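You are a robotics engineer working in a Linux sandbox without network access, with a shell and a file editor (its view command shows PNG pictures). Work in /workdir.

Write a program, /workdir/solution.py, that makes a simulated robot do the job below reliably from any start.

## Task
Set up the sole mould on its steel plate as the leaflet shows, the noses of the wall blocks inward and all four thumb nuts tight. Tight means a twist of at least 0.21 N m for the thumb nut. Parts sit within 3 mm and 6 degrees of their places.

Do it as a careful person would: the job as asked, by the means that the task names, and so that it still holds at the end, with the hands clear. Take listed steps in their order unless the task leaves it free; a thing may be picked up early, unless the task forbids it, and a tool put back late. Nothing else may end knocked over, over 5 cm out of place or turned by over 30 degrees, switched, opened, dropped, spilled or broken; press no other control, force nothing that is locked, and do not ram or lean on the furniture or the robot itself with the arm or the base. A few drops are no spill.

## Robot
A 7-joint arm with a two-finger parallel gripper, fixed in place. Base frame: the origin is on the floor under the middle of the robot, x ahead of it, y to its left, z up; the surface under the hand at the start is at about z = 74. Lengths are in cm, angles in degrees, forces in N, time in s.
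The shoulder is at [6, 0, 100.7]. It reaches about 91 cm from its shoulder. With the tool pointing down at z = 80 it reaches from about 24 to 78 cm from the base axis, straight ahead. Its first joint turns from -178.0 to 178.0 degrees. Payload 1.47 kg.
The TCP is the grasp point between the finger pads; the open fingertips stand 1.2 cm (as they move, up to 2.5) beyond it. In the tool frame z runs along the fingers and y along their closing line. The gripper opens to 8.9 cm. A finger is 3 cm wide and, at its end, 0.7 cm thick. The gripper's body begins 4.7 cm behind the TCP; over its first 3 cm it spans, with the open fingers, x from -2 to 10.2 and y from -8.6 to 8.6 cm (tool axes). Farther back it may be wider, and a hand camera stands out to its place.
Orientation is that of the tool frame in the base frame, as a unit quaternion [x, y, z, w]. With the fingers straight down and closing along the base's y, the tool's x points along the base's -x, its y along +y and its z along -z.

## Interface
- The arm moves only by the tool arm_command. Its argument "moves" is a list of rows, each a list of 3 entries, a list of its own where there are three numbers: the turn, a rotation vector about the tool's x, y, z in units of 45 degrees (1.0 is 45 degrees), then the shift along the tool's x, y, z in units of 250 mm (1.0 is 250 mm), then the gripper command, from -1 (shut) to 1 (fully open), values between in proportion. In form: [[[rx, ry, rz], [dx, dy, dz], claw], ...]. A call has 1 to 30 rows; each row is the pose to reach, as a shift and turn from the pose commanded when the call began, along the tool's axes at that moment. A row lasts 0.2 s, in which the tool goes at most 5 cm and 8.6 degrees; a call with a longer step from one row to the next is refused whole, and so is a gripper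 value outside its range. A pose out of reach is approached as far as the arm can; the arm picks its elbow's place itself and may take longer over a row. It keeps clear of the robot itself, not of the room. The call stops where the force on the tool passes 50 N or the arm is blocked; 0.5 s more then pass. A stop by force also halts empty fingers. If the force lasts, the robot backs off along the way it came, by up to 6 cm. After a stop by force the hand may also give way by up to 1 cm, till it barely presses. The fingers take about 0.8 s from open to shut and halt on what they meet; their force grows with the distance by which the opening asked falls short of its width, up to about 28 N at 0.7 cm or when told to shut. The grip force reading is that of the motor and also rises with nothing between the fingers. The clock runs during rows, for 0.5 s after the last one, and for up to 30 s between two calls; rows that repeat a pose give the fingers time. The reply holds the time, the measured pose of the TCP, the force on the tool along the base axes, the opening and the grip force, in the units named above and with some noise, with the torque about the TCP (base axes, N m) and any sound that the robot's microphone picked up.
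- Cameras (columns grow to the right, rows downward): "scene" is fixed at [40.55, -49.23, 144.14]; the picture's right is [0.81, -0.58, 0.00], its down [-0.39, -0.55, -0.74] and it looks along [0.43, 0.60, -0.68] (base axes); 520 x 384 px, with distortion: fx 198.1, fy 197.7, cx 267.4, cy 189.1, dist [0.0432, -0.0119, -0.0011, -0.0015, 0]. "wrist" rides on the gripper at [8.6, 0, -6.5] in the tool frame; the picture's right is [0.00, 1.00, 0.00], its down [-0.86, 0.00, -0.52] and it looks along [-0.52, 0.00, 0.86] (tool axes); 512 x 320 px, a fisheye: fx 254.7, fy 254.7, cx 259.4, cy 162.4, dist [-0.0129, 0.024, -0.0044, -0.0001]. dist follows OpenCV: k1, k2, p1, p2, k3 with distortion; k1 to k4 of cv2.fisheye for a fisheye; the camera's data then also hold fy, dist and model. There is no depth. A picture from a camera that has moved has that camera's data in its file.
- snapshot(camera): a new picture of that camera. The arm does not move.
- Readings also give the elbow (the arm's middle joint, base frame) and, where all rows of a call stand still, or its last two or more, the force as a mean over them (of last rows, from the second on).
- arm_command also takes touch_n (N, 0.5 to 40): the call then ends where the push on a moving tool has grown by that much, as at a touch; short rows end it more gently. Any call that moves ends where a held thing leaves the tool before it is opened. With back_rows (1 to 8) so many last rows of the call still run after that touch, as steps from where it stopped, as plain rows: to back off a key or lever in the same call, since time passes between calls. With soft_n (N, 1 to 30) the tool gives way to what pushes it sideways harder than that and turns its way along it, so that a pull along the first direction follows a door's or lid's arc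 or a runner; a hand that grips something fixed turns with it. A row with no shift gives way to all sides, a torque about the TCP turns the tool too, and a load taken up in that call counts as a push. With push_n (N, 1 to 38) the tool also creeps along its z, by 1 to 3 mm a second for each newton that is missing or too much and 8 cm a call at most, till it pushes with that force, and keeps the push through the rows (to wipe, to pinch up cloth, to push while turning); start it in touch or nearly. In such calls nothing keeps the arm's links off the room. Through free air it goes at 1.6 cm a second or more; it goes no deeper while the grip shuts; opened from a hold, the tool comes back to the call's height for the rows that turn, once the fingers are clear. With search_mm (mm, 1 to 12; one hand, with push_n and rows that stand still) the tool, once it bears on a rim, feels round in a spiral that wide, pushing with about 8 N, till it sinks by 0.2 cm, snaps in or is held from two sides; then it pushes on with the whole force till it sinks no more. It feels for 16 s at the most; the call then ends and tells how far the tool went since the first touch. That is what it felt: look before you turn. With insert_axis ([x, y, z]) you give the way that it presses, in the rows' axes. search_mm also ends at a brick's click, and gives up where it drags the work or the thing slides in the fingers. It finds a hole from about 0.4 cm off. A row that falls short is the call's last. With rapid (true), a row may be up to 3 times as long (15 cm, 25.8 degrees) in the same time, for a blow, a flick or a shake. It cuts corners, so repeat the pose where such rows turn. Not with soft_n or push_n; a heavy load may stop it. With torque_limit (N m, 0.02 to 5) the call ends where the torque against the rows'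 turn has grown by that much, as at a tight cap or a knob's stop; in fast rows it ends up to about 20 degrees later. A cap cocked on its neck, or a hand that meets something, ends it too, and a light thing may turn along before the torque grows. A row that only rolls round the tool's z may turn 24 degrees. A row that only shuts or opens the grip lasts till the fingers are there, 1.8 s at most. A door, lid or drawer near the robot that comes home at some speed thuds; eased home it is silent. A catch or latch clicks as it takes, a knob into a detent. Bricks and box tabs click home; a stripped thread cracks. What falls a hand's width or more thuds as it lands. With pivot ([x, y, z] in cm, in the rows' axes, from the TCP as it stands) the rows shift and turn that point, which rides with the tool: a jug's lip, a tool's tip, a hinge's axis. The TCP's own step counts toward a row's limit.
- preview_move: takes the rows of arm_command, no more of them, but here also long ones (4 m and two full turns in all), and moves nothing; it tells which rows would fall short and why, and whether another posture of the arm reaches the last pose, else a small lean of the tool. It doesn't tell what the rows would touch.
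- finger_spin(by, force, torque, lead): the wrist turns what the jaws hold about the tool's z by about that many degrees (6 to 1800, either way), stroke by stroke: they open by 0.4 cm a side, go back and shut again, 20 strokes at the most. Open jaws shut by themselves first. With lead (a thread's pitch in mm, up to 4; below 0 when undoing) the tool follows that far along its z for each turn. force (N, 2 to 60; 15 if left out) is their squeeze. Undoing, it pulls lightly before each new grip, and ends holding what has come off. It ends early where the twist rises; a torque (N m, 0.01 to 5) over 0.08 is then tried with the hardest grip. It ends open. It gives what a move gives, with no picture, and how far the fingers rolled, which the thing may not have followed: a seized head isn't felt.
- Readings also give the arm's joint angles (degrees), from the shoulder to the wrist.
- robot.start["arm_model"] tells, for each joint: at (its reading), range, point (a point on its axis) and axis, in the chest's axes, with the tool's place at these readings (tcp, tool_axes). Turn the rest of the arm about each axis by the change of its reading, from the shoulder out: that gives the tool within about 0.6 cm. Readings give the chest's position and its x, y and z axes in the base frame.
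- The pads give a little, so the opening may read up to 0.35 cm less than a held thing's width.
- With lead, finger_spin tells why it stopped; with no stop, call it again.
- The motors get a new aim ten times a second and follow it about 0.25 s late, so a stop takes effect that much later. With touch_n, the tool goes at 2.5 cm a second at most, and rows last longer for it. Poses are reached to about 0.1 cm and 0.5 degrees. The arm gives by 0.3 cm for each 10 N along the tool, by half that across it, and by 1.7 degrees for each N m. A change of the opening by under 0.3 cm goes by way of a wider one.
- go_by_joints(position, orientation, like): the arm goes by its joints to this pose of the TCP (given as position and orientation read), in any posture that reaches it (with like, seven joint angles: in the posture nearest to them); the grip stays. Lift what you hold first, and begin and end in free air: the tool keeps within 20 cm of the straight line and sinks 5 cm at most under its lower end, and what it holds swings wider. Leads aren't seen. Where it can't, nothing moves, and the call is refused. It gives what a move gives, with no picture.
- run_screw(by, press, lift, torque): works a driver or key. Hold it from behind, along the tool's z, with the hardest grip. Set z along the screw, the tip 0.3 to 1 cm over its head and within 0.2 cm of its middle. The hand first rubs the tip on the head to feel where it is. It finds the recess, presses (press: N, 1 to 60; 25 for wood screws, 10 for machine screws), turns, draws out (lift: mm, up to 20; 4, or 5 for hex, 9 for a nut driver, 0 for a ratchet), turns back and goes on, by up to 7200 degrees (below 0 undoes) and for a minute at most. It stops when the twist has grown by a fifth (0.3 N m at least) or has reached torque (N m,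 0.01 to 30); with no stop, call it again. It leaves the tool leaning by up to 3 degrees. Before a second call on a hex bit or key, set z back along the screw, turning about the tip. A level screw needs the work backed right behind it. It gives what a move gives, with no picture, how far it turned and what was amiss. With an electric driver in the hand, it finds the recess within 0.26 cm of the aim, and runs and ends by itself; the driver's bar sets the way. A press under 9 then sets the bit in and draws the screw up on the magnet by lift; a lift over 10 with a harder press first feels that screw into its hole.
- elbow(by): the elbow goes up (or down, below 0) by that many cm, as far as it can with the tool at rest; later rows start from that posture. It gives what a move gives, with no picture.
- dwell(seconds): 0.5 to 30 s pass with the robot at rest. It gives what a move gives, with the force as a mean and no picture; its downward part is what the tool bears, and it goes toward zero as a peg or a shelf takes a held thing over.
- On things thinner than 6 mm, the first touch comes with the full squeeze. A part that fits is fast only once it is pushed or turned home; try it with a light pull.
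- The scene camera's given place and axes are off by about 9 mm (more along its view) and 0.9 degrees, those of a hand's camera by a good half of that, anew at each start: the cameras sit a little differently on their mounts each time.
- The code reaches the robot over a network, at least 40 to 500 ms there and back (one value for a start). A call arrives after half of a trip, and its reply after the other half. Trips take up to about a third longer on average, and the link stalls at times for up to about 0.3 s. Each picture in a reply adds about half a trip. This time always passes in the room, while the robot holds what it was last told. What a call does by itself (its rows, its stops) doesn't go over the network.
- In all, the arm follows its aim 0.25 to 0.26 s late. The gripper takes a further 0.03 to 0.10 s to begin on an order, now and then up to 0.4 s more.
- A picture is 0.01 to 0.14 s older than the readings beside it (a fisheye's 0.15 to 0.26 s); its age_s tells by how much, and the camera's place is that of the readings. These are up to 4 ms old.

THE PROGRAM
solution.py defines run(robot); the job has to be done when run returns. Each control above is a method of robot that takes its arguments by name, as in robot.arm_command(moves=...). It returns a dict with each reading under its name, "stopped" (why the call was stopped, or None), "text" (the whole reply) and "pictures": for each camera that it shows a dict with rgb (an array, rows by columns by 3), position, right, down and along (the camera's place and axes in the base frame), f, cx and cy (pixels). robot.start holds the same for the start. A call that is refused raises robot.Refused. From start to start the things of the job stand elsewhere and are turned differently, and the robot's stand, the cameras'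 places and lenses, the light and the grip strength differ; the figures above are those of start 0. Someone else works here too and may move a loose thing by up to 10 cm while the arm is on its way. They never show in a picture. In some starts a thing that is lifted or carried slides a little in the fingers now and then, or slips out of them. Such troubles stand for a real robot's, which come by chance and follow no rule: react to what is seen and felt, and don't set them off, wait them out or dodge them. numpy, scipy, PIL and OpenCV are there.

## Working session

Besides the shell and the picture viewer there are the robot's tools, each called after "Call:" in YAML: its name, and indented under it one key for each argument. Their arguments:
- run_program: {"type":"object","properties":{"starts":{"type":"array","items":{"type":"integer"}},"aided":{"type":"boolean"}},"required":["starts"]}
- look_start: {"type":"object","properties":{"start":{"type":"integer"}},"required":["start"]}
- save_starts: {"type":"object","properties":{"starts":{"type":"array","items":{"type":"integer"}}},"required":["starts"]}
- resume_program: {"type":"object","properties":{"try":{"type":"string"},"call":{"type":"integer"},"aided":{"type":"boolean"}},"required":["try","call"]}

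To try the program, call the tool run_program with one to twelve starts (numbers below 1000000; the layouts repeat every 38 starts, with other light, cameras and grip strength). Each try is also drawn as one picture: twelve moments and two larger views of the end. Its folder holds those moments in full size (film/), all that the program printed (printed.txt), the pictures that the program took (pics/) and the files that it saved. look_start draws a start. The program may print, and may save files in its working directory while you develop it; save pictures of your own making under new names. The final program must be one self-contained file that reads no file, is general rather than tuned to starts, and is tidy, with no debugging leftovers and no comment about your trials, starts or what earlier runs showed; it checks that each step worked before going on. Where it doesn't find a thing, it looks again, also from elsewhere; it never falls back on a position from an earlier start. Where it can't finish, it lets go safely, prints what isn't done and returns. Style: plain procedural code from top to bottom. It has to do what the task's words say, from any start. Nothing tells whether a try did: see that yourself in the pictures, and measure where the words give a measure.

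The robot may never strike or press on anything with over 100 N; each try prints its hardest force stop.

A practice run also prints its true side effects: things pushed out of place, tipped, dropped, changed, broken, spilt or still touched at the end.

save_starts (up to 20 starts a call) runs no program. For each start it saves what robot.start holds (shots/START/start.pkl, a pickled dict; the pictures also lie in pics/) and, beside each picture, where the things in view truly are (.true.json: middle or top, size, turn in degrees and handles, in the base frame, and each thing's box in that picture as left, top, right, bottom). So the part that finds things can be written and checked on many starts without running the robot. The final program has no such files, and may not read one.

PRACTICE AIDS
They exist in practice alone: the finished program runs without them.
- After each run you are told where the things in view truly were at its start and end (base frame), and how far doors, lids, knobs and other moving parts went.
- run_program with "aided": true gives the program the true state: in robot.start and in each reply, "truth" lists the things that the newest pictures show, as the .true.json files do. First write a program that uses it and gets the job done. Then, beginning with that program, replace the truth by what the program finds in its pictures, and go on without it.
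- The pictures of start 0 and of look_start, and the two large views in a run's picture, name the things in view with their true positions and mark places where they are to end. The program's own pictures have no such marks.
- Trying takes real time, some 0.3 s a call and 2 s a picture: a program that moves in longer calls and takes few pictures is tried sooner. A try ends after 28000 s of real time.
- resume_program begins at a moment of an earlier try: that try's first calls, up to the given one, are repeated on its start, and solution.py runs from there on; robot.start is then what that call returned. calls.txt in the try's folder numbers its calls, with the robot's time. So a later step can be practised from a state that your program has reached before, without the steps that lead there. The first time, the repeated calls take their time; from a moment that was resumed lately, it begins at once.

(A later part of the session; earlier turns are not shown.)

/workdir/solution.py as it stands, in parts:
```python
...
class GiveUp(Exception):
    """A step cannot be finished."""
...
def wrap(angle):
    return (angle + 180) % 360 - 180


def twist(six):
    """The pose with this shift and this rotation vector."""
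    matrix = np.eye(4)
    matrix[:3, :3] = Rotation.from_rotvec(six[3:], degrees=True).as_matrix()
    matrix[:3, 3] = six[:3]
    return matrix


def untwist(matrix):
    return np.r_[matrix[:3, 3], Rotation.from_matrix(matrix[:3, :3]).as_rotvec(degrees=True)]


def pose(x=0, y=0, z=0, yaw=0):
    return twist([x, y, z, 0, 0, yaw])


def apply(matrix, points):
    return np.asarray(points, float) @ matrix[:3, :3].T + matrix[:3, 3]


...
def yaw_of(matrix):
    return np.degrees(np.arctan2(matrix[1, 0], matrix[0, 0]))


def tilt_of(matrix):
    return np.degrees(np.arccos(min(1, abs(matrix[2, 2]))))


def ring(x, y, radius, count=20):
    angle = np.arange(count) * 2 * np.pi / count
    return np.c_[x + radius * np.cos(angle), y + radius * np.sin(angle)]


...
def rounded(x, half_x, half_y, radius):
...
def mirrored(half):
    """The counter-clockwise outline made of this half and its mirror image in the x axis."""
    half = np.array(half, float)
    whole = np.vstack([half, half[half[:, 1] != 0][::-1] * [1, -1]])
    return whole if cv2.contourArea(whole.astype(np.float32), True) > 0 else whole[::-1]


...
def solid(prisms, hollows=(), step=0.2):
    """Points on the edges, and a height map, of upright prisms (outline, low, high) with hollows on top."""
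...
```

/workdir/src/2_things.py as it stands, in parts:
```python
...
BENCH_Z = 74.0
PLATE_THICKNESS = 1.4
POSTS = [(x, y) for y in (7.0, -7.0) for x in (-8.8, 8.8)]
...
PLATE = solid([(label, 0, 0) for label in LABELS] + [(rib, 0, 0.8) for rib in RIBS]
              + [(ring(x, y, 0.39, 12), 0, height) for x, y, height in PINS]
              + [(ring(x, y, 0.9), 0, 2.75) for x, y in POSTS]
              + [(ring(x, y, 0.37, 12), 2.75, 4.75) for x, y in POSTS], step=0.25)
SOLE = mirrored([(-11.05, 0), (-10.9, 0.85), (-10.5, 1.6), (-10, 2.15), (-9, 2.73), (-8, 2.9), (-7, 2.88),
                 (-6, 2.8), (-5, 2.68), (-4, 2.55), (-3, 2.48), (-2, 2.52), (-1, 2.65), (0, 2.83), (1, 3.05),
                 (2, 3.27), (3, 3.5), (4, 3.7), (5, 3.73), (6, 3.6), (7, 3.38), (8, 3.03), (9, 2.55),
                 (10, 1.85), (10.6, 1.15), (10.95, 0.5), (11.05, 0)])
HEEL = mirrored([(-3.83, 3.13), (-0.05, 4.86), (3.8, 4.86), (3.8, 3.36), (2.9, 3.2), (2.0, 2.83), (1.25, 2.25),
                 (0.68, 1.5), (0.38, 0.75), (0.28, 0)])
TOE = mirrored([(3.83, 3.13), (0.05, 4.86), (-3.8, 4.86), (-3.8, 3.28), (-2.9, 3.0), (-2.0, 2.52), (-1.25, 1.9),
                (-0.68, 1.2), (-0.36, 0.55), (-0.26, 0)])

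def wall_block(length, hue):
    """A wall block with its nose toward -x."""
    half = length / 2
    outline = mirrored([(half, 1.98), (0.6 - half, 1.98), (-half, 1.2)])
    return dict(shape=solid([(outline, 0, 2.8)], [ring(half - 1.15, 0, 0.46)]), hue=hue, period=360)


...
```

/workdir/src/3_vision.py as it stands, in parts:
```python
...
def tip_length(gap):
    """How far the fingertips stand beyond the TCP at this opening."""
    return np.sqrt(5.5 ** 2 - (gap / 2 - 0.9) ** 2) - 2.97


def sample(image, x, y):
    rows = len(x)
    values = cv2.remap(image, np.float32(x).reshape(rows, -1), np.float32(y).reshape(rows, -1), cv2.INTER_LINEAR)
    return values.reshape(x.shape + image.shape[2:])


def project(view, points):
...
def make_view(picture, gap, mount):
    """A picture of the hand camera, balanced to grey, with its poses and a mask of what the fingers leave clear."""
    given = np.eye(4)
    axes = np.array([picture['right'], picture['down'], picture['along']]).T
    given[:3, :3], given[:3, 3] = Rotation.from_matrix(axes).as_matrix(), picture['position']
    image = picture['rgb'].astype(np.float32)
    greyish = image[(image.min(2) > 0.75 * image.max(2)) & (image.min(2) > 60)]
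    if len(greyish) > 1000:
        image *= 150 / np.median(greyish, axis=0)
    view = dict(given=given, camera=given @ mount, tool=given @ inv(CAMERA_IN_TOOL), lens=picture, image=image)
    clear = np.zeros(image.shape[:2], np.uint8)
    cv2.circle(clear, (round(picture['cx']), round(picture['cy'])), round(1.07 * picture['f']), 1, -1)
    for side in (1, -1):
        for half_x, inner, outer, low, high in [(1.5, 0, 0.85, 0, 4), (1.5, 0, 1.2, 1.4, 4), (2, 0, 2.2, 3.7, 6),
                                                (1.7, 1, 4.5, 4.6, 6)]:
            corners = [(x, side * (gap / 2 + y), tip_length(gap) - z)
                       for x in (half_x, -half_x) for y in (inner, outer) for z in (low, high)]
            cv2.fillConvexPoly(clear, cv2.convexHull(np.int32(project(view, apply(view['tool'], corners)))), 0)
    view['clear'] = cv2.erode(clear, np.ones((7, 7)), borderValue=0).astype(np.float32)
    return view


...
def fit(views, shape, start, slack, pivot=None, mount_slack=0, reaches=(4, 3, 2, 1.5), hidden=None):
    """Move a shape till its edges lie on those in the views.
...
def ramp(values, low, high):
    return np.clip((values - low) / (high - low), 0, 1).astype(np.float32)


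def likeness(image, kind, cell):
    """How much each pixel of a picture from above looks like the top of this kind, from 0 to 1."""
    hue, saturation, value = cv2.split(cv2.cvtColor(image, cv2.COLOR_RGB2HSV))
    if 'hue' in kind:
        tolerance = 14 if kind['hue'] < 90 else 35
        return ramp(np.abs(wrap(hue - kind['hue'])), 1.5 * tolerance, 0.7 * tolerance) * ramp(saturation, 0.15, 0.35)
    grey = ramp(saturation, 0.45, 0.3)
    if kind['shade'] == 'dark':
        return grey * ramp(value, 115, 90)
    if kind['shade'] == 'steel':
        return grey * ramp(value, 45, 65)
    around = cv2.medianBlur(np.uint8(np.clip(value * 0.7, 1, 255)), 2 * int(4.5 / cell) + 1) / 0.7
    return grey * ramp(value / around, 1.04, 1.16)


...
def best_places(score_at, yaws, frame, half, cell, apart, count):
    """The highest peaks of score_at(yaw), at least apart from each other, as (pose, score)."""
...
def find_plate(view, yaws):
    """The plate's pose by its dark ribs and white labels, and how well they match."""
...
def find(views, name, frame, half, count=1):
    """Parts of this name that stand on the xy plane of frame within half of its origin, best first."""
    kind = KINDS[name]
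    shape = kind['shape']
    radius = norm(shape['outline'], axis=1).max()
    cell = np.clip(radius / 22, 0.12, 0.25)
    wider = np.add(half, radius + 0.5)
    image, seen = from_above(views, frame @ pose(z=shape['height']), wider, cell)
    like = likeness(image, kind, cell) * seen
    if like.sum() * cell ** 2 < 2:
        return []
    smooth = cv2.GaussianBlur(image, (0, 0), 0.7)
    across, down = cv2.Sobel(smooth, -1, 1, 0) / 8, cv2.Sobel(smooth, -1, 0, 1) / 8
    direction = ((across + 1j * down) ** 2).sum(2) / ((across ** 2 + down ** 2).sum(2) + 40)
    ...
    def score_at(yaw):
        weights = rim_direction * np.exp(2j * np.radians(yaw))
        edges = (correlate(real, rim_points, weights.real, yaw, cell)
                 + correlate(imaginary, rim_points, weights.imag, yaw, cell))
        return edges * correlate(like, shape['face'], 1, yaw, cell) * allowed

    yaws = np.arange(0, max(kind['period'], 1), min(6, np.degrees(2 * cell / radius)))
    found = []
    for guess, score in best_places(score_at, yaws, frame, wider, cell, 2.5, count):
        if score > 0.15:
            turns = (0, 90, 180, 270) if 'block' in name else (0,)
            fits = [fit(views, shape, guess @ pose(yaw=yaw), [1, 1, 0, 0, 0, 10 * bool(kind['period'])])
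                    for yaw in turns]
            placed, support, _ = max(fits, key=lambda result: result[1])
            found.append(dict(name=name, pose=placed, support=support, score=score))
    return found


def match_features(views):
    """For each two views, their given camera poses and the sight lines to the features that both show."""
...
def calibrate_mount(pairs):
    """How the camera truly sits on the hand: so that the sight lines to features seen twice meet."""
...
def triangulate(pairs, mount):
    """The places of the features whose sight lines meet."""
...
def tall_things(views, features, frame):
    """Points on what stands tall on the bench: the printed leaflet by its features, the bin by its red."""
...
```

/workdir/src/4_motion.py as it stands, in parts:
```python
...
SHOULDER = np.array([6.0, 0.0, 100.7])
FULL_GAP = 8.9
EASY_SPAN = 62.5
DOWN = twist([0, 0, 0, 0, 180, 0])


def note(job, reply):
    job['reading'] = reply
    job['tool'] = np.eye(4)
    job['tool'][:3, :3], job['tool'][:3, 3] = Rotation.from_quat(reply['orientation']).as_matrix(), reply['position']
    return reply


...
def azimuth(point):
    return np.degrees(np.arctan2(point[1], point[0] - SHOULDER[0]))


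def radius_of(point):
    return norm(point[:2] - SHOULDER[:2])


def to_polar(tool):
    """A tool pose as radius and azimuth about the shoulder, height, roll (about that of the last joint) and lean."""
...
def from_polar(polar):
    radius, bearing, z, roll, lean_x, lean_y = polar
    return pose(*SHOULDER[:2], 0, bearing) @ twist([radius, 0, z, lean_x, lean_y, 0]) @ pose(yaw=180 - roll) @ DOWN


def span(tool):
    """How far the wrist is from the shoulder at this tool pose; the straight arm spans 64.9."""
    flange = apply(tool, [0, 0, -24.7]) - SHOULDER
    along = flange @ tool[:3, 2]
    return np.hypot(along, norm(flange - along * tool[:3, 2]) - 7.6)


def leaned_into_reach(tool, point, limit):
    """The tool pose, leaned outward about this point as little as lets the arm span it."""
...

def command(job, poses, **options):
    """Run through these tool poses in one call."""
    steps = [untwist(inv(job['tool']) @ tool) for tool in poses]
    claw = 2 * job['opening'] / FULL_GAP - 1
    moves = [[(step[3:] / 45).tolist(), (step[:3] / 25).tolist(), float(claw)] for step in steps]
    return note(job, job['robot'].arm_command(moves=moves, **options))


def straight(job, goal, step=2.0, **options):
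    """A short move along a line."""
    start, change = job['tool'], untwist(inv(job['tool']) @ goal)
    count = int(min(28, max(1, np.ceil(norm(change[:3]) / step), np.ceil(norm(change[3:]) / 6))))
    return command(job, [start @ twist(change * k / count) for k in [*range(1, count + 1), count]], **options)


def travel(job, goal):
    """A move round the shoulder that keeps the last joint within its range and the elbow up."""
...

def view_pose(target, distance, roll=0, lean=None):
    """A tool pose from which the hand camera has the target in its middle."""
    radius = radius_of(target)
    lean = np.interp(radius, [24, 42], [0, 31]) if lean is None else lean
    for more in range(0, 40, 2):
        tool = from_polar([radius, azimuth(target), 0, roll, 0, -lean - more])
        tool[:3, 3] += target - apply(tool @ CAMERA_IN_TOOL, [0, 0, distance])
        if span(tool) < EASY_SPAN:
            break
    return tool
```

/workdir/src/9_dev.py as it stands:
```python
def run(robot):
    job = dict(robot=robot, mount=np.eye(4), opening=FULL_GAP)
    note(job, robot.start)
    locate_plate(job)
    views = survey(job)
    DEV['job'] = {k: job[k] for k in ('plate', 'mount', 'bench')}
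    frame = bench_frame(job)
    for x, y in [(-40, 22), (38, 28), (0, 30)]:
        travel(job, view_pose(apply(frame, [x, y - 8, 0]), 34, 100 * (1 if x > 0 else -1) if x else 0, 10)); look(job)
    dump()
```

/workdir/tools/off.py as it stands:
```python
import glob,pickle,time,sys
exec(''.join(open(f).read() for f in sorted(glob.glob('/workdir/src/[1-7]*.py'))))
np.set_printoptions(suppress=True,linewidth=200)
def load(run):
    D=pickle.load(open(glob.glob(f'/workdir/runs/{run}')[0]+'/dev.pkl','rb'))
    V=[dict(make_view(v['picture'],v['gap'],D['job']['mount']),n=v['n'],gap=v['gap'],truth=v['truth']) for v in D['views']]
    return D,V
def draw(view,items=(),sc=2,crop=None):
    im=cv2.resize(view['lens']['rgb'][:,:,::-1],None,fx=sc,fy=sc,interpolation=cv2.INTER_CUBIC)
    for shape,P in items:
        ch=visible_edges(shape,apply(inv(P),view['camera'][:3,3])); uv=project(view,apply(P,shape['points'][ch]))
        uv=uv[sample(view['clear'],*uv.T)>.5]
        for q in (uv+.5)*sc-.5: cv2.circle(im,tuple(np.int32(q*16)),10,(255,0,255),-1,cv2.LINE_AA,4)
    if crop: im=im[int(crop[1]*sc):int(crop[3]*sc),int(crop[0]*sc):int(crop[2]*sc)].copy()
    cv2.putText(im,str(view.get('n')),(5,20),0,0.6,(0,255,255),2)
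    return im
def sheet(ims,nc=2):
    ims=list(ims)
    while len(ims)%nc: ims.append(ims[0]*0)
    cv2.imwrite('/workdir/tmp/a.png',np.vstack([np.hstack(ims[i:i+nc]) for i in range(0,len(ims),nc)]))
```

View /workdir/tmp/a.png

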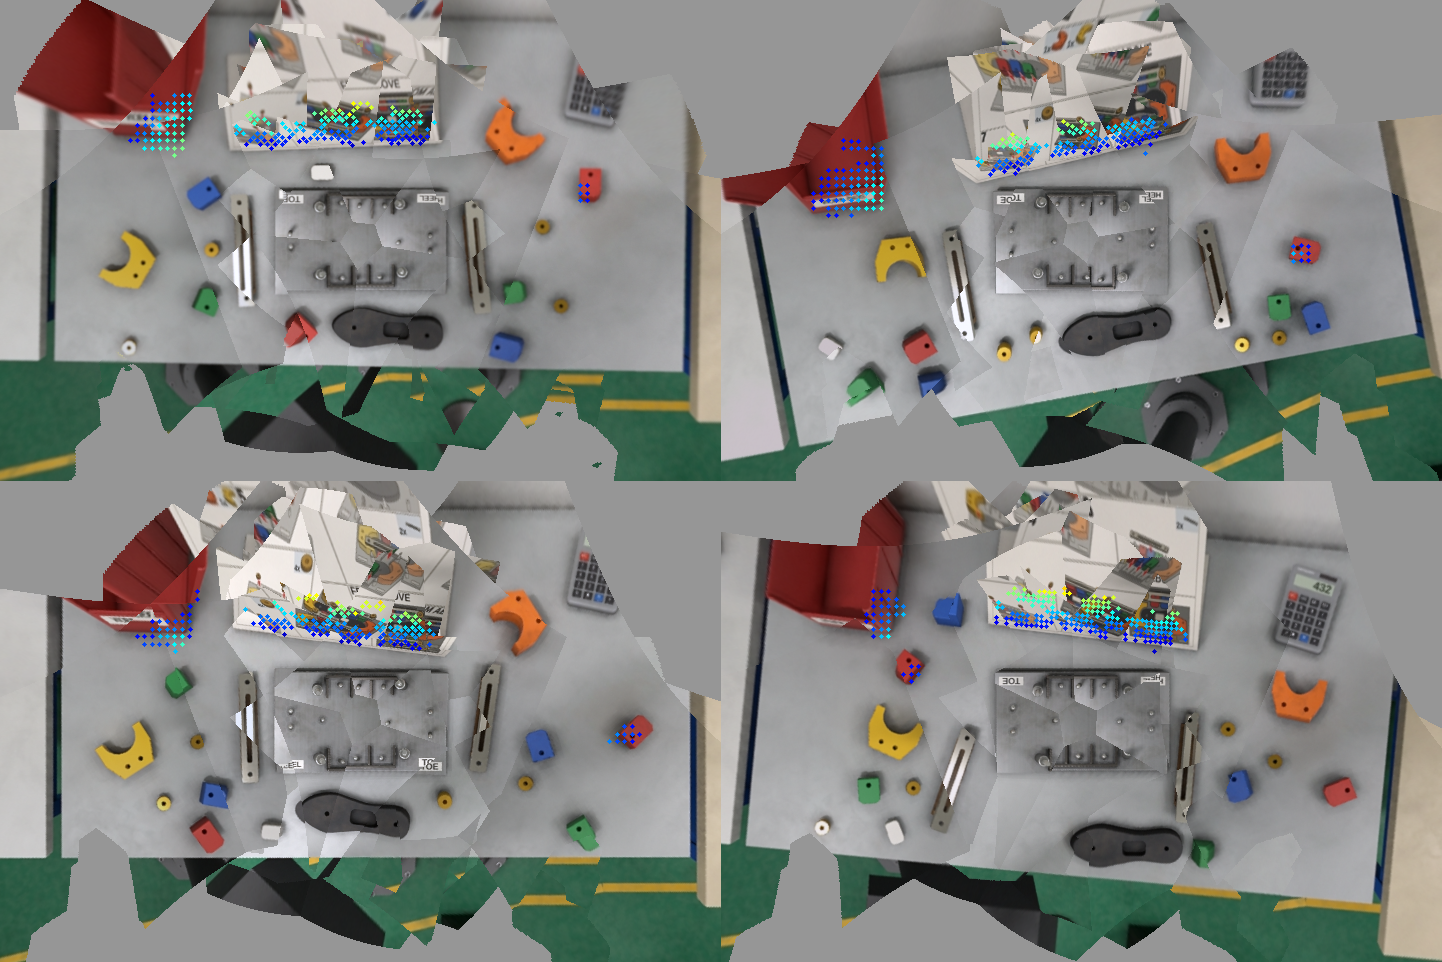

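```bash
cd /workdir && python3 - <<'E'
s=open('src/2_things.py').read()
i=s.index('def wall_block')
s=s[:i]+'''def wall_block(length, hue, x):
    """A wall block with its nose toward -x."""
    half = length / 2
    outline = mirrored([(half, 1.98), (0.6 - half, 1.98), (-half, 1.2)])
    return dict(shape=solid([(outline, 0, 2.8)], [ring(half - 1.15, 0, 0.46)]), hue=hue, period=360,
                grips=[(0, 0, 90), (0.3, 0, 0)], tips=1.55, entry=1.75,
                places=[pose(x, side * (8.75 - half), 0, side * 90) for side in (1, -1)])


def pad(outline, hue, side, hole_y):
    """A pad that is hollow toward the middle of the plate, with grips all round its bow."""
    grips = [(side * (5.2 * np.cos(np.radians(angle)) - 3.8), 4.6 * np.sin(np.radians(angle)), 90 + side * angle)
             for angle in (0, 25, -25, 50, -50, 85, -85)]
    return dict(shape=solid([(outline, 0, 2.8)], [ring(side * 2.1, y, 0.46) for y in (hole_y, -hole_y)]), hue=hue,
                period=360, grips=grips, tips=1.55, entry=2.35, places=[pose(side * 11.8)])


# In the order of the leaflet. A grip is (x, y, yaw), closing along its own y; the first one suits the plate.
# tips: the fingertips' height over the part's foot. entry: the height over its place at which it meets pins or rims.
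KINDS = {
    'sole bed': dict(shape=solid([(SOLE, 0, 1.3)], [ring(-8, 0, 0.46), ring(6, 0, 0.46), rounded(-1.8, 2.28, 1.48, 0.8)]),
                     shade='dark', period=360, grips=[(-2.6, 0, 0)], tips=0.3, entry=1.15, places=[pose()]),
    'arch pad': dict(shape=solid([(rounded(0, 2.19, 1.39, 0.7), 0, 1.4)]), shade='white', period=180,
                     grips=[(0, 0, 0), (0, 0, 90)], tips=0.9, entry=0.8, places=[pose(-1.8, 0, 0.5)]),
    'heel pad': pad(HEEL, 46, -1, 1.4),
    'toe pad': pad(TOE, 22, 1, 2.1),
    'red wall block': wall_block(5.3, 1, -4.6),
    'blue wall block': wall_block(5.4, 222, 0),
    'green wall block': wall_block(4.6, 132, 4.6),
    'slotted cover': dict(shape=solid([(rounded(0, 10.38, 1.58, 0.4), 0, 0.8)],
                                      [ring(-8.8, 0, 0.47), ring(8.8, 0, 0.47), rounded(0, 6.6, 0.5, 0.48)]),
                          shade='steel', period=180, lies_at=1.0, grips=[(0, 0, 0)], tips=0.2, entry=2.0,
                          places=[pose(0, y, 2.8) for y in (7, -7)]),
    'thumb nut': dict(shape=solid([(ring(0, 0, 1.37, 40), 0, 1.5)], [ring(0, 0, 0.42)]), hue=42, period=0,
                      grips=[(0, 0, yaw) for yaw in range(0, 180, 15)], tips=0.3, entry=1.2,
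                      places=[pose(x, y, 3.6) for x, y in POSTS]),
}


'''
open('src/2_things.py','w').write(s)

s=open('src/3_vision.py').read()
s=s.replace('''def sample(image''','''def hand_boxes(gap):
    """Fingers, knuckles, body and camera as boxes: lowest and highest x, |y| and z in the tool frame."""
    inner, tip = gap / 2, tip_length(gap)
    return np.array([[(-1.5, inner, tip - 4), (1.5, inner + 0.85, tip)],
                     [(-1.5, inner, tip - 4), (1.5, inner + 1.25, tip - 1.4)],
                     [(-2, inner, tip - 6), (2, inner + 2.2, tip - 3.7)],
                     [(-1.7, inner + 1, tip - 6), (1.7, inner + 4.5, tip - 4.6)],
                     [(-3, 0, -25), (3, 8.6, -4.7)],
                     [(0, 0, -14), (11, 3.5, -4.7)]])


def corners_of(low, high):
    return np.array([(x, y, z) for x in (low[0], high[0]) for y in (low[1], high[1]) for z in (low[2], high[2])])


def sample(image''')
a=s.index("        for half_x, inner, outer, low, high in"); b=s.index("    view['clear'] =")
s=s[:a]+'''        for low, high in hand_boxes(gap)[:4]:
            corners = apply(view['tool'], corners_of(low, high) * [1, side, 1])
            cv2.fillConvexPoly(clear, cv2.convexHull(np.int32(project(view, corners))), 0)
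'''+s[b:]
s=s.replace('''    if 'hue' in kind:
        tolerance = 14 if kind['hue'] < 90 else 35
        return ramp(np.abs(wrap(hue - kind['hue'])), 1.5 * tolerance, 0.7 * tolerance) * ramp(saturation, 0.15, 0.35)
''','''    if 'hue' in kind:
        tolerance = 14 if kind['hue'] < 90 else 35
        tinted = ramp(np.abs(wrap(hue - kind['hue'])), 1.5 * tolerance, 0.7 * tolerance) * ramp(saturation, 0.15, 0.35)
        return np.maximum(tinted, 0.9 * ramp(value, 180, 205) * ramp(saturation, 0.5, 0.4)) if kind['period'] == 0 else tinted
''')
s=s.replace("cell = np.clip(radius / 22, 0.12, 0.25)","cell = np.clip(max(radius / 22, max(half) / 150), 0.12, 0.25)")
s=s.replace("for guess, score in best_places(score_at, yaws, frame, wider, cell, 2.5, count):\n        if score > 0.15:","for guess, score in best_places(score_at, yaws, frame, wider, cell, max(2.5, 0.35 * radius), count):\n        if score > 0.25:")
open('src/3_vision.py','w').write(s)

s=open('src/4_motion.py').read()
s=s.replace('''def command(job''','''def raised(tool, height):
    """The tool pose that much higher, drawn toward the shoulder where the arm would not span it."""
    tool = pose(z=height) @ tool
    while span(tool) > FULL_SPAN:
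        tool[:3, 3] -= 0.1 * pose(yaw=azimuth(tool[:3, 3]))[:3, 0]
    return tool


def command(job''')
s=s.replace("EASY_SPAN = 62.5\n","EASY_SPAN = 62.5\nFULL_SPAN = 64.5\n")
s=s.replace('''def view_pose(''','''def settle(job, goal, tolerance=0.06):
    """Take up what is left of the way to a nearby goal; tells whether the tool is about there."""
    for attempt in range(4):
        left = untwist(inv(job['tool']) @ goal)
        if attempt == 3 or norm(left[:3]) < tolerance and norm(left[3:]) < 7 * tolerance:
            return norm(left[:3]) < 0.4 and norm(left[3:]) < 2
        straight(job, goal)


def go(job, goal, height):
    """Rise to this height of the TCP, cross over short of the bench's back, and come down to the goal."""
    if job['tool'][2, 3] < height - 0.5:
        straight(job, raised(job['tool'], height - job['tool'][2, 3]), step=3)
    above = raised(goal, max(0, height - goal[2, 3]))
    start, end = to_polar(job['tool']), to_polar(above)
    inner = radius_of(job['plate'][:3, 3]) + 9
    if abs(start[1] - end[1]) > 12:
        for polar in (start, end):
            if polar[0] > inner + 3:
                travel(job, from_polar([inner, *polar[1:]]))
    if not travel(job, above)['stopped'] and goal[2, 3] < height - 0.05:
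        straight(job, goal)


def set_opening(job, opening):
    job['opening'] = opening
    return command(job, [job['tool']] * 2)


def view_pose(''')
open('src/4_motion.py','w').write(s)
E
cat > src/5_survey.py <<'E'
# ---------------------------------------------------------------- finding the plate and the parts

CLEAR_HEIGHT = BENCH_Z + 16


def bench_frame(job):
    """A frame on the bench under the plate's middle, with x along the plate and y away from the robot."""
    plate = job['plate']
    flip = 0 if plate[:2, 1] @ (plate[:3, 3] - SHOULDER)[:2] > 0 else 180
    return plate @ pose(z=-PLATE_THICKNESS, yaw=flip)


def look_at(job, target, distance, roll=0, lean=None):
    travel(job, view_pose(target, distance, roll, lean))
    return look(job)


def survey(job, shift=0):
    """Pictures of the whole bench; with a shift, from other places."""
    frame = bench_frame(job)
    spots = [(-44, -18), (-44, 12), (-24, 10), (-18, -18), (0, 12), (8, -18), (26, 12), (46, 10), (40, -18)]
    return [look_at(job, apply(frame, [x + shift, y, 0]), 35, 4 * shift) for x, y in spots]


def locate_plate(job):
    """Find the plate, calibrate the camera's mount on all that is seen, and measure the plate."""
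    for bearing in (12, 40, -20, 70, -50):
        views = [look_at(job, apply(pose(*SHOULDER[:2], 0, bearing), [52, 0, BENCH_Z]), 42)]
        job['plate'], score = find_plate(views[0], np.arange(0, 360, 4))
        print('PLATE', untwist(job['plate']).round(1), score)  #D
        if score < 0.3:
            continue
        close = [look_at(job, job['plate'][:3, 3], distance, roll, lean) for roll, lean, distance in
                 [(0, 31, 26), (-60, 0, 28), (-130, 0, 26), (-90, 25, 30), (0, 0, 24), (90, 25, 30), (130, 0, 26), (60, 0, 28)]]
        job['plate'], score = find_plate(close[0], yaw_of(job['plate']) + np.arange(-8, 8.1))
        if score < 0.4:
            continue
        views += close + survey(job)
        pairs = match_features(views)
        job['mount'] = calibrate_mount(pairs)
        for view in views:
            view['camera'] = view['given'] @ job['mount']
        rough, _ = find_plate(close[0], yaw_of(job['plate']) + np.arange(-4, 4.1, 0.5))
        fits = [fit(close, PLATE, rough @ pose(yaw=yaw), [1, 1, 0.5, 0, 0, 3], reaches=(4, 3, 2, 1.5, 1.5))
                for yaw in (0, 180)]
        job['plate'], support, _ = max(fits, key=lambda result: result[1])
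        print('PLATE', untwist(job['plate']).round(2), score, [round(f[1], 2) for f in fits], untwist(job['mount']).round(2))  #D
        if support > 0.55:
            list_loose_parts(job, views)
            tall = tall_things(views, triangulate(pairs, job['mount']), bench_frame(job))
            for part in job['loose']:
                tall = tall[norm(tall[:, :2] - part['pose'][:2, 3], axis=1) > 4.5]
            job['tall'] = tall
            return
    raise GiveUp('the mould plate was not found')


def distance_to(part, points):
    """How far these points lie outside the part's outline, seen from above (below 0 inside)."""
    outline = np.float32(apply(part['pose'], np.pad(KINDS[part['name']]['shape']['outline'], ((0, 0), (0, 1))))[:, :2])
    return np.array([-cv2.pointPolygonTest(outline, (float(x), float(y)), True) for x, y in np.asarray(points)[:, :2]])


def find_on_bench(job, views, name, frame, half, count):
    """Well-fitting parts of this name that lie beside the plate."""
    found = find(views, name, frame @ pose(z=KINDS[name].get('lies_at', 0)), half, count)
    print('   FIND', name, [(f['pose'][:2, 3].round(1).tolist(), round(float(f['score']), 2), round(float(f['support']), 2)) for f in found])  #D
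    return [part for part in found if part['score'] > 0.35 and part['support'] > 0.55
            and (np.abs((inv(job['plate']) @ part['pose'])[:2, 3]) > [17.5, 10.5]).any()]


def list_loose_parts(job, views):
    """List what still lies on the bench: the best matches that do not overlap."""
    wanted = {name: sum(step[0] == name for step in job['to do']) for name in KINDS}
    found = [part for name, count in wanted.items() if count
             for part in find_on_bench(job, views, name, bench_frame(job), (62, 38), count + 3)]
    job['loose'] = []
    for part in sorted(found, key=lambda part: -part['score'] * part['support']):
        if wanted[part['name']] and all(distance_to(other, [part['pose'][:3, 3]])[0] > 1 for other in job['loose']):
            job['loose'].append(part)
            wanted[part['name']] -= 1
    print('MISSING', {k: v for k, v in wanted.items() if v})  #D


def find_again(job, part):
    """Look for a part round the place where it was; one that is not there is struck from the list."""
    job['loose'] = [other for other in job['loose'] if other is not part]
    spot = np.r_[part['pose'][:2, 3], bench_frame(job)[2, 3]]
    views = []
    for distance, roll in [(27, 0), (32, 50), (32, -50)]:
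        go(job, view_pose(spot, distance, roll), CLEAR_HEIGHT)
        views.append(look(job))
        found = [new for new in find_on_bench(job, views, part['name'], pose(*spot), (14, 14), 4)
                 if all(distance_to(other, [new['pose'][:3, 3]])[0] > 0.5 for other in job['loose'])]
        if found:
            job['loose'].append(max(found, key=lambda new: new['score'] * new['support']))
            return


E
cat > src/6_handling.py <<'E'
# ---------------------------------------------------------------- choosing a grasp

def body_points(part):
    shape = KINDS[part['name']]['shape']
    top = np.pad(shape['face'][::11], ((0, 0), (0, 1)), constant_values=shape['height'])
    return apply(part['pose'], np.vstack([shape['points'], top]))


def obstacles(job, without=None):
    """Points on the plate and on all parts but one."""
    top = np.mgrid[-17:17.1:0.5, -10:10.1:0.5, 0:1].reshape(3, -1).T
    return np.vstack([apply(job['plate'], np.vstack([top, PLATE['points']]))]
                     + [body_points(part) for part in job['loose'] + job['placed'] if part is not without])


def clearance(tool, gap, points):
    """The least distance of the hand from these points (below 0 where one is inside it)."""
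    local = apply(inv(tool), points)
    local[:, 1] = np.abs(local[:, 1])
    least = 10.0
    for low, high in hand_boxes(gap):
        beyond = np.maximum(low - local, local - high)
        least = (norm(np.maximum(beyond, 0), axis=1) + np.minimum(beyond.max(1), 0)).min(initial=least)
    return least


def hold_for(kind, grip, flip, lean, tips):
    """The tool's pose in the part's frame for a grip, leaned about the closing line, and the width gripped."""
    frame = pose(grip[0], grip[1], 0, grip[2] + flip)
    rim = apply(inv(frame), kind['shape']['points'])
    across = rim[(np.abs(rim[:, 0]) < 1.5) & (np.abs(rim[:, 1]) < 3.6), 1]
    width, sine = np.ptp(across), np.sin(np.radians(lean))
    between_tips = twist([-1.4 * sine, across.min() + width / 2, tips + 1.5 * abs(sine), 0, lean, 0])
    return frame @ between_tips @ DOWN @ pose(z=-tip_length(width)), width


def strain(job, tool, limit):
    """A cost for the arm's posture at this tool pose and for its nearness to tall things; infinite out of reach."""
    roll = abs(to_polar(tool)[3])
    if span(tool) > limit or roll > 166 - 0.6 * tilt_of(tool) or radius_of(apply(tool, [0, 0, -24.7])) < 19:
        return np.inf
    return (roll / 150) ** 4 + 0.3 * max(0, span(tool) - EASY_SPAN) + 3 * max(0, 3 - clearance(tool, 6, job['tall']))


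def same_places(kind, place):
    """All poses that are this place for a part of this kind."""
    return [place @ pose(yaw=yaw) for yaw in range(0, 360, kind['period'] or 15)]


def plan_grasps(job, part, place):
    """Ways to grip a part, cheapest first. Those with a target take it to its place, the others only fetch it."""
    kind = KINDS[part['name']]
    around = obstacles(job, part)
    around = around[norm(around[:, :2] - part['pose'][:2, 3], axis=1) < 22]
    bench = bench_frame(job)[2, 3]
    plans = []
    for number, grip in enumerate(kind['grips']):
        for flip in (0, 180):
            for lean in range(-42, 43, 6):
                direct = (number == 0 or not kind['period']) and abs(lean) <= (12 if kind['period'] else 0)
                hold, width = hold_for(kind, grip, flip, lean, kind['tips'] if direct else min(kind['tips'], 0.4))
                tool = part['pose'] @ hold
                cost = strain(job, tool, FULL_SPAN - 0.2) + abs(lean) / (4 if direct else 15)
                if cost == np.inf or apply(tool, corners_of(*hand_boxes(width)[-1]))[:, 2].min() < bench + 2:
                    continue
                spare = max((1.8, 1.4, 1.0), key=lambda spare: min(0.5, clearance(tool, width + spare, around)))
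                cost += 30 * max(0, 0.5 - clearance(tool, width + spare, around)) + 2 * (1.8 - spare)
                plan = dict(hold=hold, width=width, opening=width + spare, key=(number, flip, lean), target=None,
                            cost=cost + 12 + 0.5 * norm(grip[:2]))
                for target in same_places(kind, place) if direct else []:
                    tool = leaned_into_reach(target @ hold, target[:3, 3], FULL_SPAN)
                    total = cost + strain(job, tool, FULL_SPAN) + 2 * norm(untwist(inv(tool) @ target @ hold)[3:])
                    total -= 2 * min(6, max(0, radius_of(target[:3, 3]) - 70.5) * 2.2)
                    if total < plan['cost']:
                        plan.update(target=target, cost=total)
                plans.append(plan)
    return sorted(plans, key=lambda plan: plan['cost'])


def free_spot(job, part, hold, place):
    """A pose on the bench, in easy reach, to which this hold can bring a part and from which it can be fitted."""
    kind, frame = KINDS[part['name']], bench_frame(job)
    around = KDTree(np.vstack([obstacles(job, part), job['tall']])[:, :2])
    fitting = [hold_for(kind, kind['grips'][0], flip, 0, kind['tips'])[0] for flip in (0, 180)]
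    fitting = [other for other in fitting
               if any(abs(to_polar(target @ other)[3]) < 160 for target in same_places(kind, place))]
    rim = kind['shape']['points'][::7]
    spots = [frame @ pose(x, y) for x in np.arange(-40, 40.1, 2.5) for y in np.arange(-25, 15.1, 2.5)]
    spots = [spot for spot in spots if 33 < radius_of(spot[:3, 3]) < 64
             and cv2.pointPolygonTest(job['known bench'], spot[:2, 3].tolist(), True) > 2]
    spots.sort(key=lambda spot: -min(12, around.query(spot[:2, 3])[0]) + norm((spot - part['pose'])[:2, 3]) / 25)
    poses = [spot @ pose(yaw=yaw) for spot in spots[:25] for yaw in range(0, 360, 20)]
    return min(poses, key=lambda spot: strain(job, spot @ hold, EASY_SPAN)
               + min(strain(job, spot @ other, EASY_SPAN) for other in fitting)
               + abs(to_polar(spot @ hold)[4]) / 15 + 3 * max(0, 5 - around.query(apply(spot, rim)[:, :2])[0].min())
               + norm((spot - part['pose'])[:2, 3]) / 25)


# ---------------------------------------------------------------- picking up and setting down

def measure(job, part, slack=0.6):
    """Fit a lying part anew in a fresh picture; tells whether it is still there."""
    kind = KINDS[part['name']]
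    placed, support, _ = fit([look(job)], kind['shape'], part['pose'],
                             [slack, slack, 0, 0, 0, 8 * slack * bool(kind['period'])], reaches=(6, 4, 3, 2, 1.5))
    print('   measure', untwist(inv(part['pose']) @ placed).round(2), round(support, 2), DEV['n'])  #D
    if support > 0.45:
        part['pose'] = placed
    return support > 0.45


def pick_up(job, part, plan):
    """Grip a part as planned; tells whether it is held."""
    kind = KINDS[part['name']]
    job['opening'] = plan['opening']
    go(job, raised(part['pose'] @ plan['hold'], 10), CLEAR_HEIGHT)
    if not measure(job, part):
        return False
    above = kind['shape']['height'] + 1.0
    straight(job, raised(part['pose'] @ plan['hold'], above), step=2.5)
    if not measure(job, part, 0.3):
        return False
    goal = part['pose'] @ plan['hold']
    settle(job, raised(goal, above), 0.12)
    straight(job, goal, step=0.5, touch_n=5)
    print('   at grasp', untwist(inv(goal) @ job['tool']).round(2), job['reading']['stopped'])  #D
    if job['reading']['stopped'] or not settle(job, goal, 0.1):
        part['failed'] = part.get('failed', []) + [plan['key']]
        return False
    gap = set_opening(job, 0)['finger_gap']
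    print('   gap', gap, round(plan['width'], 2), job['reading']['grasp_force'], job['reading']['wrist_force'])  #D
    if not -0.7 < gap - plan['width'] < 0.4:
        set_opening(job, plan['opening'])
        return False
    held = inv(job['tool']) @ part['pose']
    held[1, 3] = inv(plan['hold'])[1, 3]
    view = look(job)
    seen, support, _ = fit([view], kind['shape'], view['tool'] @ held, [0.2, 0.2, 0, 0, 0, 3 * bool(kind['period'])])
    job['held'] = inv(view['tool']) @ seen
    print('   held', untwist(job['held'] @ plan['hold']).round(2), round(support, 2), DEV['n'])  #D
    return True


def measure_held(job, part):
    """Fit the part in the fingers anew."""
    view = look(job)
    seen, support, _ = fit([view], KINDS[part['name']]['shape'], view['tool'] @ job['held'], [0.3, 0.02, 0.1, 0.3, 3, 0.5],
                           pivot=view['tool'], reaches=(6, 4, 3, 2, 1.5))
    print('   slid', untwist(inv(view['tool']) @ seen @ inv(job['held'])).round(2), round(support, 2), DEV['n'], job['reading']['finger_gap'], job['reading']['wrist_force'])  #D
    job['held'] = inv(view['tool']) @ seen
    return support


def tool_for(job, target):
    """The tool pose that puts the held part at the target."""
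    return leaned_into_reach(target @ inv(job['held']), target[:3, 3], FULL_SPAN + 0.2)


def carry(job, target, above):
    """Bring the held part over its target, clear of the studs."""
    level = job['tool'][2, 3] - (job['tool'] @ job['held'])[2, 3]
    go(job, tool_for(job, pose(z=above) @ target), job['plate'][2, 3] + 6.2 + level)


def let_go(job, width):
    set_opening(job, width + 1.0)
    straight(job, raised(job['tool'], 7), step=2.5)
    job['held'] = None


def fetch(job, part, plan, place):
    """Set the held part down where the hand can grip it upright."""
    spot = free_spot(job, part, inv(job['held']), place)
    carry(job, spot, 3)
    measure_held(job, part)
    settle(job, tool_for(job, pose(z=3) @ spot), 0.15)
    straight(job, tool_for(job, pose(z=-0.4) @ spot), step=0.4, touch_n=4)
    print('   set down', untwist(inv(spot) @ job['tool'] @ job['held']).round(2))  #D
    part.update(pose=spot, failed=[])
    let_go(job, plan['width'])


def lower_into(job, part, target):
    """Lower the held part onto its pins; gives the height at which it ends over its place."""
    entry = KINDS[part['name']]['entry']
    carry(job, target, entry + 1.2)
    measure_held(job, part)
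    settle(job, tool_for(job, pose(z=entry + 0.4) @ target))
    print('   hover', untwist(inv(target) @ job['tool'] @ job['held']).round(2))  #D
    straight(job, tool_for(job, pose(z=-0.3) @ target), step=0.3, touch_n=6)
    print('   down', untwist(inv(target) @ job['tool'] @ job['held']).round(2), job['reading']['wrist_force'], DEV['n'])  #D
    return (job['tool'] @ job['held'])[2, 3] - target[2, 3]


E
cat > src/7_steps.py <<'E'
# ---------------------------------------------------------------- the job

def fit_part(job, name, place):
    """Bring a part of this name to its place."""
    for _ in range(8):
        parts = [part for part in job['loose'] if part['name'] == name]
        if not parts:
            job['opening'] = FULL_GAP
            go(job, raised(job['tool'], 12), CLEAR_HEIGHT)
            list_loose_parts(job, survey(job, 8))
            continue
        choices = [(plan, part) for part in parts for plan in plan_grasps(job, part, place)
                   if plan['key'] not in part.get('failed', [])]
        if not choices:
            raise GiveUp(f'the {name} cannot be gripped where it lies')
        plan, part = min(choices, key=lambda choice: choice[0]['cost'] + norm((choice[1]['pose'] - place)[:2, 3]) / 30)
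        print(name, part['pose'][:2, 3].round(1), 'r', radius_of(part['pose'][:3, 3]).round(1), plan['key'], round(plan['cost'], 1), 'direct' if plan['target'] is not None else 'fetch', DEV['n'])  #D
        if not pick_up(job, part, plan):
            find_again(job, part)
            continue
        if plan['target'] is None:
            fetch(job, part, plan, place)
            continue
        height = lower_into(job, part, plan['target'])
        if name == 'thumb nut':
            for _ in range(4):
                reply = note(job, job['robot'].finger_spin(by=1800, lead=1.25, torque=0.27))
                print(reply['text'])  #D
                if reply['stopped']:
                    break
        let_go(job, plan['width'])
        job['loose'] = [other for other in job['loose'] if other is not part]
        job['placed'].append(dict(name=name, pose=plan['target']))
        return
    raise GiveUp(f'the {name} could not be fitted')


def run(robot):
    job = dict(robot=robot, mount=np.eye(4), opening=FULL_GAP, held=None, loose=[], placed=[])
    job['to do'] = [(name, place) for name, kind in KINDS.items() for place in kind['places']]
    DEV['J'] = job  #D
    note(job, robot.start)
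    locate_plate(job)
    corners = apply(job['plate'], corners_of((-17, -10, 0), (17, 10, 0)))
    job['known bench'] = cv2.convexHull(np.float32(np.vstack([corners] + [body_points(part) for part in job['loose']])[:, :2]))
    while job['to do']:
        name, place = job['to do'][0]
        checkpoint(job)  #D
        fit_part(job, name, job['plate'] @ place)
        job['to do'].pop(0)
    go(job, view_pose(job['plate'][:3, 3], 30), CLEAR_HEIGHT)
    look(job)
E
rm src/9_dev.py
cat > tools/dev_tail.py <<'E'


import pickle, time, os
np.set_printoptions(suppress=True, linewidth=200)
DEV = dict(views=[], truth={}, n=0, points={})
class Spy:
    def __init__(s, r): s.r = r; s.start = r.start; s.Refused = r.Refused; s.keep(r.start)
    def keep(s, reply):
        for t in reply.get('truth') or []:
            DEV['truth'][(t['name'], tuple(t['centre']))] = t
        if reply.get('truth'): DEV['last'] = reply['truth']
    def __getattr__(s, name):
        def call(**kw):
            reply = getattr(s.r, name)(**kw); DEV['n'] += 1; s.keep(reply)
            DEV.setdefault('log', []).append((DEV['n'], name, {k: v for k, v in kw.items() if k != 'moves'}, len(kw.get('moves', [])), {k: v for k, v in reply.items() if k not in ('pictures', 'truth')}))
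            if reply.get('stopped') and ('touch_n' not in kw or 'touch' not in reply['stopped']): print('  #%d STOP' % DEV['n'], name, reply['stopped'][:200])
            return reply
        return call
def plain(job): return pickle.loads(pickle.dumps({k: v for k, v in job.items() if k not in ('robot', 'reading')}))
def checkpoint(job): DEV['points'][DEV['n']] = plain(job)
def dump():
    DEV['job'] = plain(DEV.pop('J')); pickle.dump(DEV, open('dev.pkl', 'wb'))
_look = look
def look(job):
    v = _look(job)
    DEV['views'].append(dict(n=DEV['n'], picture=v['lens'], gap=job['reading']['finger_gap'], mount=job['mount'], joints=job['reading']['joint angles'], truth=DEV.get('last'), held=job.get('held')))
    return v
_run = run
def run(robot):
    t = time.time()
    try: _run(Spy(robot))
    finally: dump(); print('real %.0f s, cpu %.0f s, %d calls' % (time.time() - t, time.process_time(), DEV['n']))
E
cat > build.sh <<'E'
#!/bin/bash
# build.sh [final]
cd /workdir
if [ "$1" = final ]; then cat src/[1-8]*.py | grep -v '#D$' > solution.py; else cat src/[1-8]*.py tools/dev_tail.py > solution.py; fi
python3 -c "import ast;ast.parse(open('solution.py').read())" && wc -l solution.py
E
chmod +x build.sh; ./build.sh
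sed -i 's/^np.set_printoptions/DEV=dict(n=0)\nnp.set_printoptions/' tools/off.py
cat > tmp/t5.py <<'E'
exec(open('/workdir/tools/off.py').read())
for n,k in KINDS.items(): print(n,[round(hold_for(k,g,0,0,k['tips'])[1],2) for g in k['grips']])
D,V=load('008_start2'); V=V[-15:]
job=dict(D['job'],loose=[],placed=[]); job['to do']=[(name, place) for name, kind in KINDS.items() for place in kind['places']]
t=time.time(); list_loose_parts(job,V); print(time.time()-t)
job['tall']=tall_things(V,triangulate(match_features(V),job['mount']),bench_frame(job))
for part in job['loose']: job['tall']=job['tall'][norm(job['tall'][:, :2] - part['pose'][:2, 3], axis=1) > 4.5]
job['known bench'] = cv2.convexHull(np.float32(np.vstack([body_points(part) for part in job['loose']])[:, :2]))
for part in job['loose']:
    t=time.time(); place=job['plate']@KINDS[part['name']]['places'][0]; P=plan_grasps(job,part,place)
    print(part['name'],radius_of(part['pose'][:3,3]).round(1),[(p['key'],round(p['cost'],1),p['target'] is not None) for p in P[:3]],round(time.time()-t,1))
    if P and P[0]['target'] is None:
        t=time.time(); print('  spot',untwist(inv(bench_frame(job))@free_spot(job,part,P[0]['hold'],place)).round(1),round(time.time()-t,1))
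E
python3 tmp/t5.py
```

```text
1046 solution.py
sole bed [np.float64(5.22)]
arch pad [np.float64(2.78), np.float64(4.38)]
heel pad [np.float64(4.51), np.float64(5.2), np.float64(5.2), np.float64(3.69), np.float64(3.69), np.float64(2.03), np.float64(2.03)]
toe pad [np.float64(4.68), np.float64(5.42), np.float64(5.42), np.float64(3.81), np.float64(3.81), np.float64(2.3), np.float64(2.3)]
red wall block [np.float64(5.3), np.float64(3.96)]
blue wall block [np.float64(5.4), np.float64(3.96)]
green wall block [np.float64(4.6), np.float64(3.96)]
slotted cover [np.float64(3.16)]
thumb nut [np.float64(2.74), np.float64(2.74), np.float64(2.74), np.float64(2.74), np.float64(2.74), np.float64(2.74), np.float64(2.74), np.float64(2.74), np.float64(2.74), np.float64(2.74), np.float64(2.74), np.float64(2.74)]
   FIND sole bed [([39.6, 19.1], 0.72, 0.89), ([42.7, 17.0], 0.33, 0.29), ([80.7, 47.9], 0.26, 0.2)]
   FIND arch pad [([51.5, 50.3], 0.84, 0.61), ([32.2, 18.6], 0.57, 0.18), ([22.9, 27.6], 0.56, 0.2), ([34.0, 16.5], 0.54, 0.2)]
   FIND heel pad [([11.5, 63.7], 0.8, 0.85)]
   FIND toe pad [([83.2, 28.9], 0.73, 0.87), ([83.1, 26.7], 0.29, 0.27)]
   FIND red wall block [([87.7, 11.0], 0.77, 0.93), ([27.1, 31.6], 0.69, 0.89), ([40.7, 77.9], 0.3, 0.27), ([40.9, 84.2], 0.29, 0.23), ([40.5, 94.2], 0.29, 0.21)]
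   FIND blue wall block [([54.9, -0.5], 0.74, 0.97), ([31.6, 63.1], 0.69, 0.91)]
   FIND green wall block [([17.2, 48.3], 0.71, 0.9), ([62.9, 6.4], 0.66, 0.89), ([72.6, -27.9], 0.4, 0.36), ([22.2, 17.8], 0.34, 0.1), ([64.9, -20.2], 0.29, 0.26)]
   FIND slotted cover [([29.6, 49.8], 0.78, 0.75), ([62.2, 17.4], 0.76, 0.7), ([27.2, 47.1], 0.53, 0.58), ([32.9, 52.0], 0.51, 0.38), ([31.8, 47.0], 0.49, 0.25)]
   FIND thumb nut [([75.7, 11.7], 0.73, 0.82), ([25.4, 54.4], 0.72, 0.73), ([67.7, -1.9], 0.72, 0.77), ([0.2, 52.2], 0.43, 0.74), ([23.3, 43.2], 0.38, 0.34), ([52.2, 49.7], 0.32, 0.29), ([13.6, 61.7], 0.31, 0.3)]
MISSING {}
61.41198539733887
red wall block 82.5 [((1, 180, 42), np.float64(15.3), False)] 0.0
  spot [-22.5 -20.    0.    0.    0.  100. ] 1.9
blue wall block 48.9 [((0, 0, 0), np.float64(0.2), True), ((0, 180, 0), np.float64(1.1), True), ((0, 0, -6), np.float64(1.7), True)] 0.5
heel pad 64.0 [((0, 0, 0), np.float64(0.0), True), ((0, 0, -6), np.float64(1.5), True), ((0, 0, 6), np.float64(1.5), True)] 1.3
sole bed 38.6 [((0, 0, 0), np.float64(0.1), True), ((0, 180, 0), np.float64(0.4), True), ((0, 0, -6), np.float64(1.6), True)] 0.6
green wall block 49.6 [((0, 0, 0), np.float64(0.1), True), ((0, 180, 0), np.float64(1.0), True), ((0, 0, -6), np.float64(1.6), True)] 1.0
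blue wall block 68.1 [((0, 180, 12), np.float64(5.2), True), ((0, 180, 6), np.float64(5.9), True), ((0, 180, 0), np.float64(6.3), True)] 0.5
toe pad 82.4 [((2, 0, 42), np.float64(16.2), False), ((4, 0, 36), np.float64(16.6), False), ((4, 0, 42), np.float64(16.6), False)] 0.2
  spot [ -35.  -20.    0.   -0.   -0. -120.] 1.4
red wall block 37.9 [((0, 180, 0), np.float64(0.1), True), ((0, 0, 0), np.float64(0.7), True), ((0, 180, -6), np.float64(1.6), True)] 1.0
thumb nut 70.7 [((4, 180, 0), np.float64(0.2), True), ((3, 180, 0), np.float64(0.2), True), ((5, 180, 0), np.float64(0.2), True)] 3.4
green wall block 57.3 [((0, 0, 0), np.float64(0.1), True), ((0, 180, 0), np.float64(0.7), True), ((0, 0, -6), np.float64(1.6), True)] 0.8
slotted cover 55.1 [((0, 180, 0), np.float64(0.1), True), ((0, 0, 0), np.float64(1.5), True), ((0, 180, -6), np.float64(1.6), True)] 0.3
thumb nut 61.8 [((3, 180, 0), np.float64(0.0), True), ((2, 180, 0), np.float64(0.0), True), ((4, 180, 0), np.float64(0.0), True)] 3.5
slotted cover 58.9 [((0, 180, 0), np.float64(0.1), True), ((0, 0, 0), np.float64(1.0), True), ((0, 180, -6), np.float64(1.6), True)] 0.7
thumb nut 57.8 [((8, 180, 0), np.float64(0.0), True), ((7, 180, 0), np.float64(0.0), True), ((9, 180, 0), np.float64(0.0), True)] 5.4
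arch pad 67.8 [((1, 180, 24), np.float64(13.6), False), ((1, 180, 18), np.float64(16.2), False), ((1, 180, 12), np.float64(19.0), False)] 0.7
  spot [-22.5 -20.    0.    0.    0.   20. ] 1.9
thumb nut 52.6 [((9, 180, 0), np.float64(0.0), True), ((10, 180, 0), np.float64(0.0), True), ((8, 180, 0), np.float64(0.0), True)] 3.5
```

```bash
cd /workdir && cat > tmp/t6.py <<'E'
exec(open('/workdir/tools/off.py').read())
import cProfile,pstats,io,contextlib
D,V=load('008_start2'); V=V[-15:]
job=dict(D['job'],loose=[],placed=[]); job['to do']=[(name, place) for name, kind in KINDS.items() for place in kind['places']]
with contextlib.redirect_stdout(io.StringIO()): cProfile.run('list_loose_parts(job,V)','/tmp/prof')
pstats.Stats('/tmp/prof').sort_stats('cumtime').print_stats(16)
E
python3 tmp/t6.py | tail -22 | cut -c1-150
```

```text
   Ordered by: cumulative time
   List reduced from 188 to 16 due to restriction <16>

   ncalls  tottime  percall  cumtime  percall filename:lineno(function)
        1    0.000    0.000   55.038   55.038 {built-in method builtins.exec}
        1    0.000    0.000   55.037   55.037 <string>:1(<module>)
        1    0.000    0.000   55.037   55.037 <string>:741(list_loose_parts)
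        9    0.003    0.000   55.023    6.114 <string>:733(find_on_bench)
        9    0.099    0.011   55.018    6.113 <string>:417(find)
        9    0.597    0.066   31.586    3.510 <string>:381(best_places)
      572    0.397    0.001   30.981    0.054 <string>:438(score_at)
     1716    0.252    0.000   30.585    0.018 <string>:372(correlate)
     1716   29.311    0.017   29.311    0.017 {filter2D}
       70    0.642    0.009   16.651    0.238 <string>:288(fit)
     2468    2.356    0.001    8.039    0.003 <string>:268(seek_edges)
        9    1.465    0.163    6.467    0.719 <string>:337(from_above)
    19491    2.238    0.000    6.026    0.000 <string>:213(project)
    39130    4.968    0.000    4.968    0.000 {method 'reduce' of 'numpy.ufunc' objects}
     4200    2.166    0.001    3.618    0.001 <string>:252(visible_edges)
     2468    0.016    0.000    3.013    0.001 {method 'mean' of 'numpy.ndarray' objects}
```

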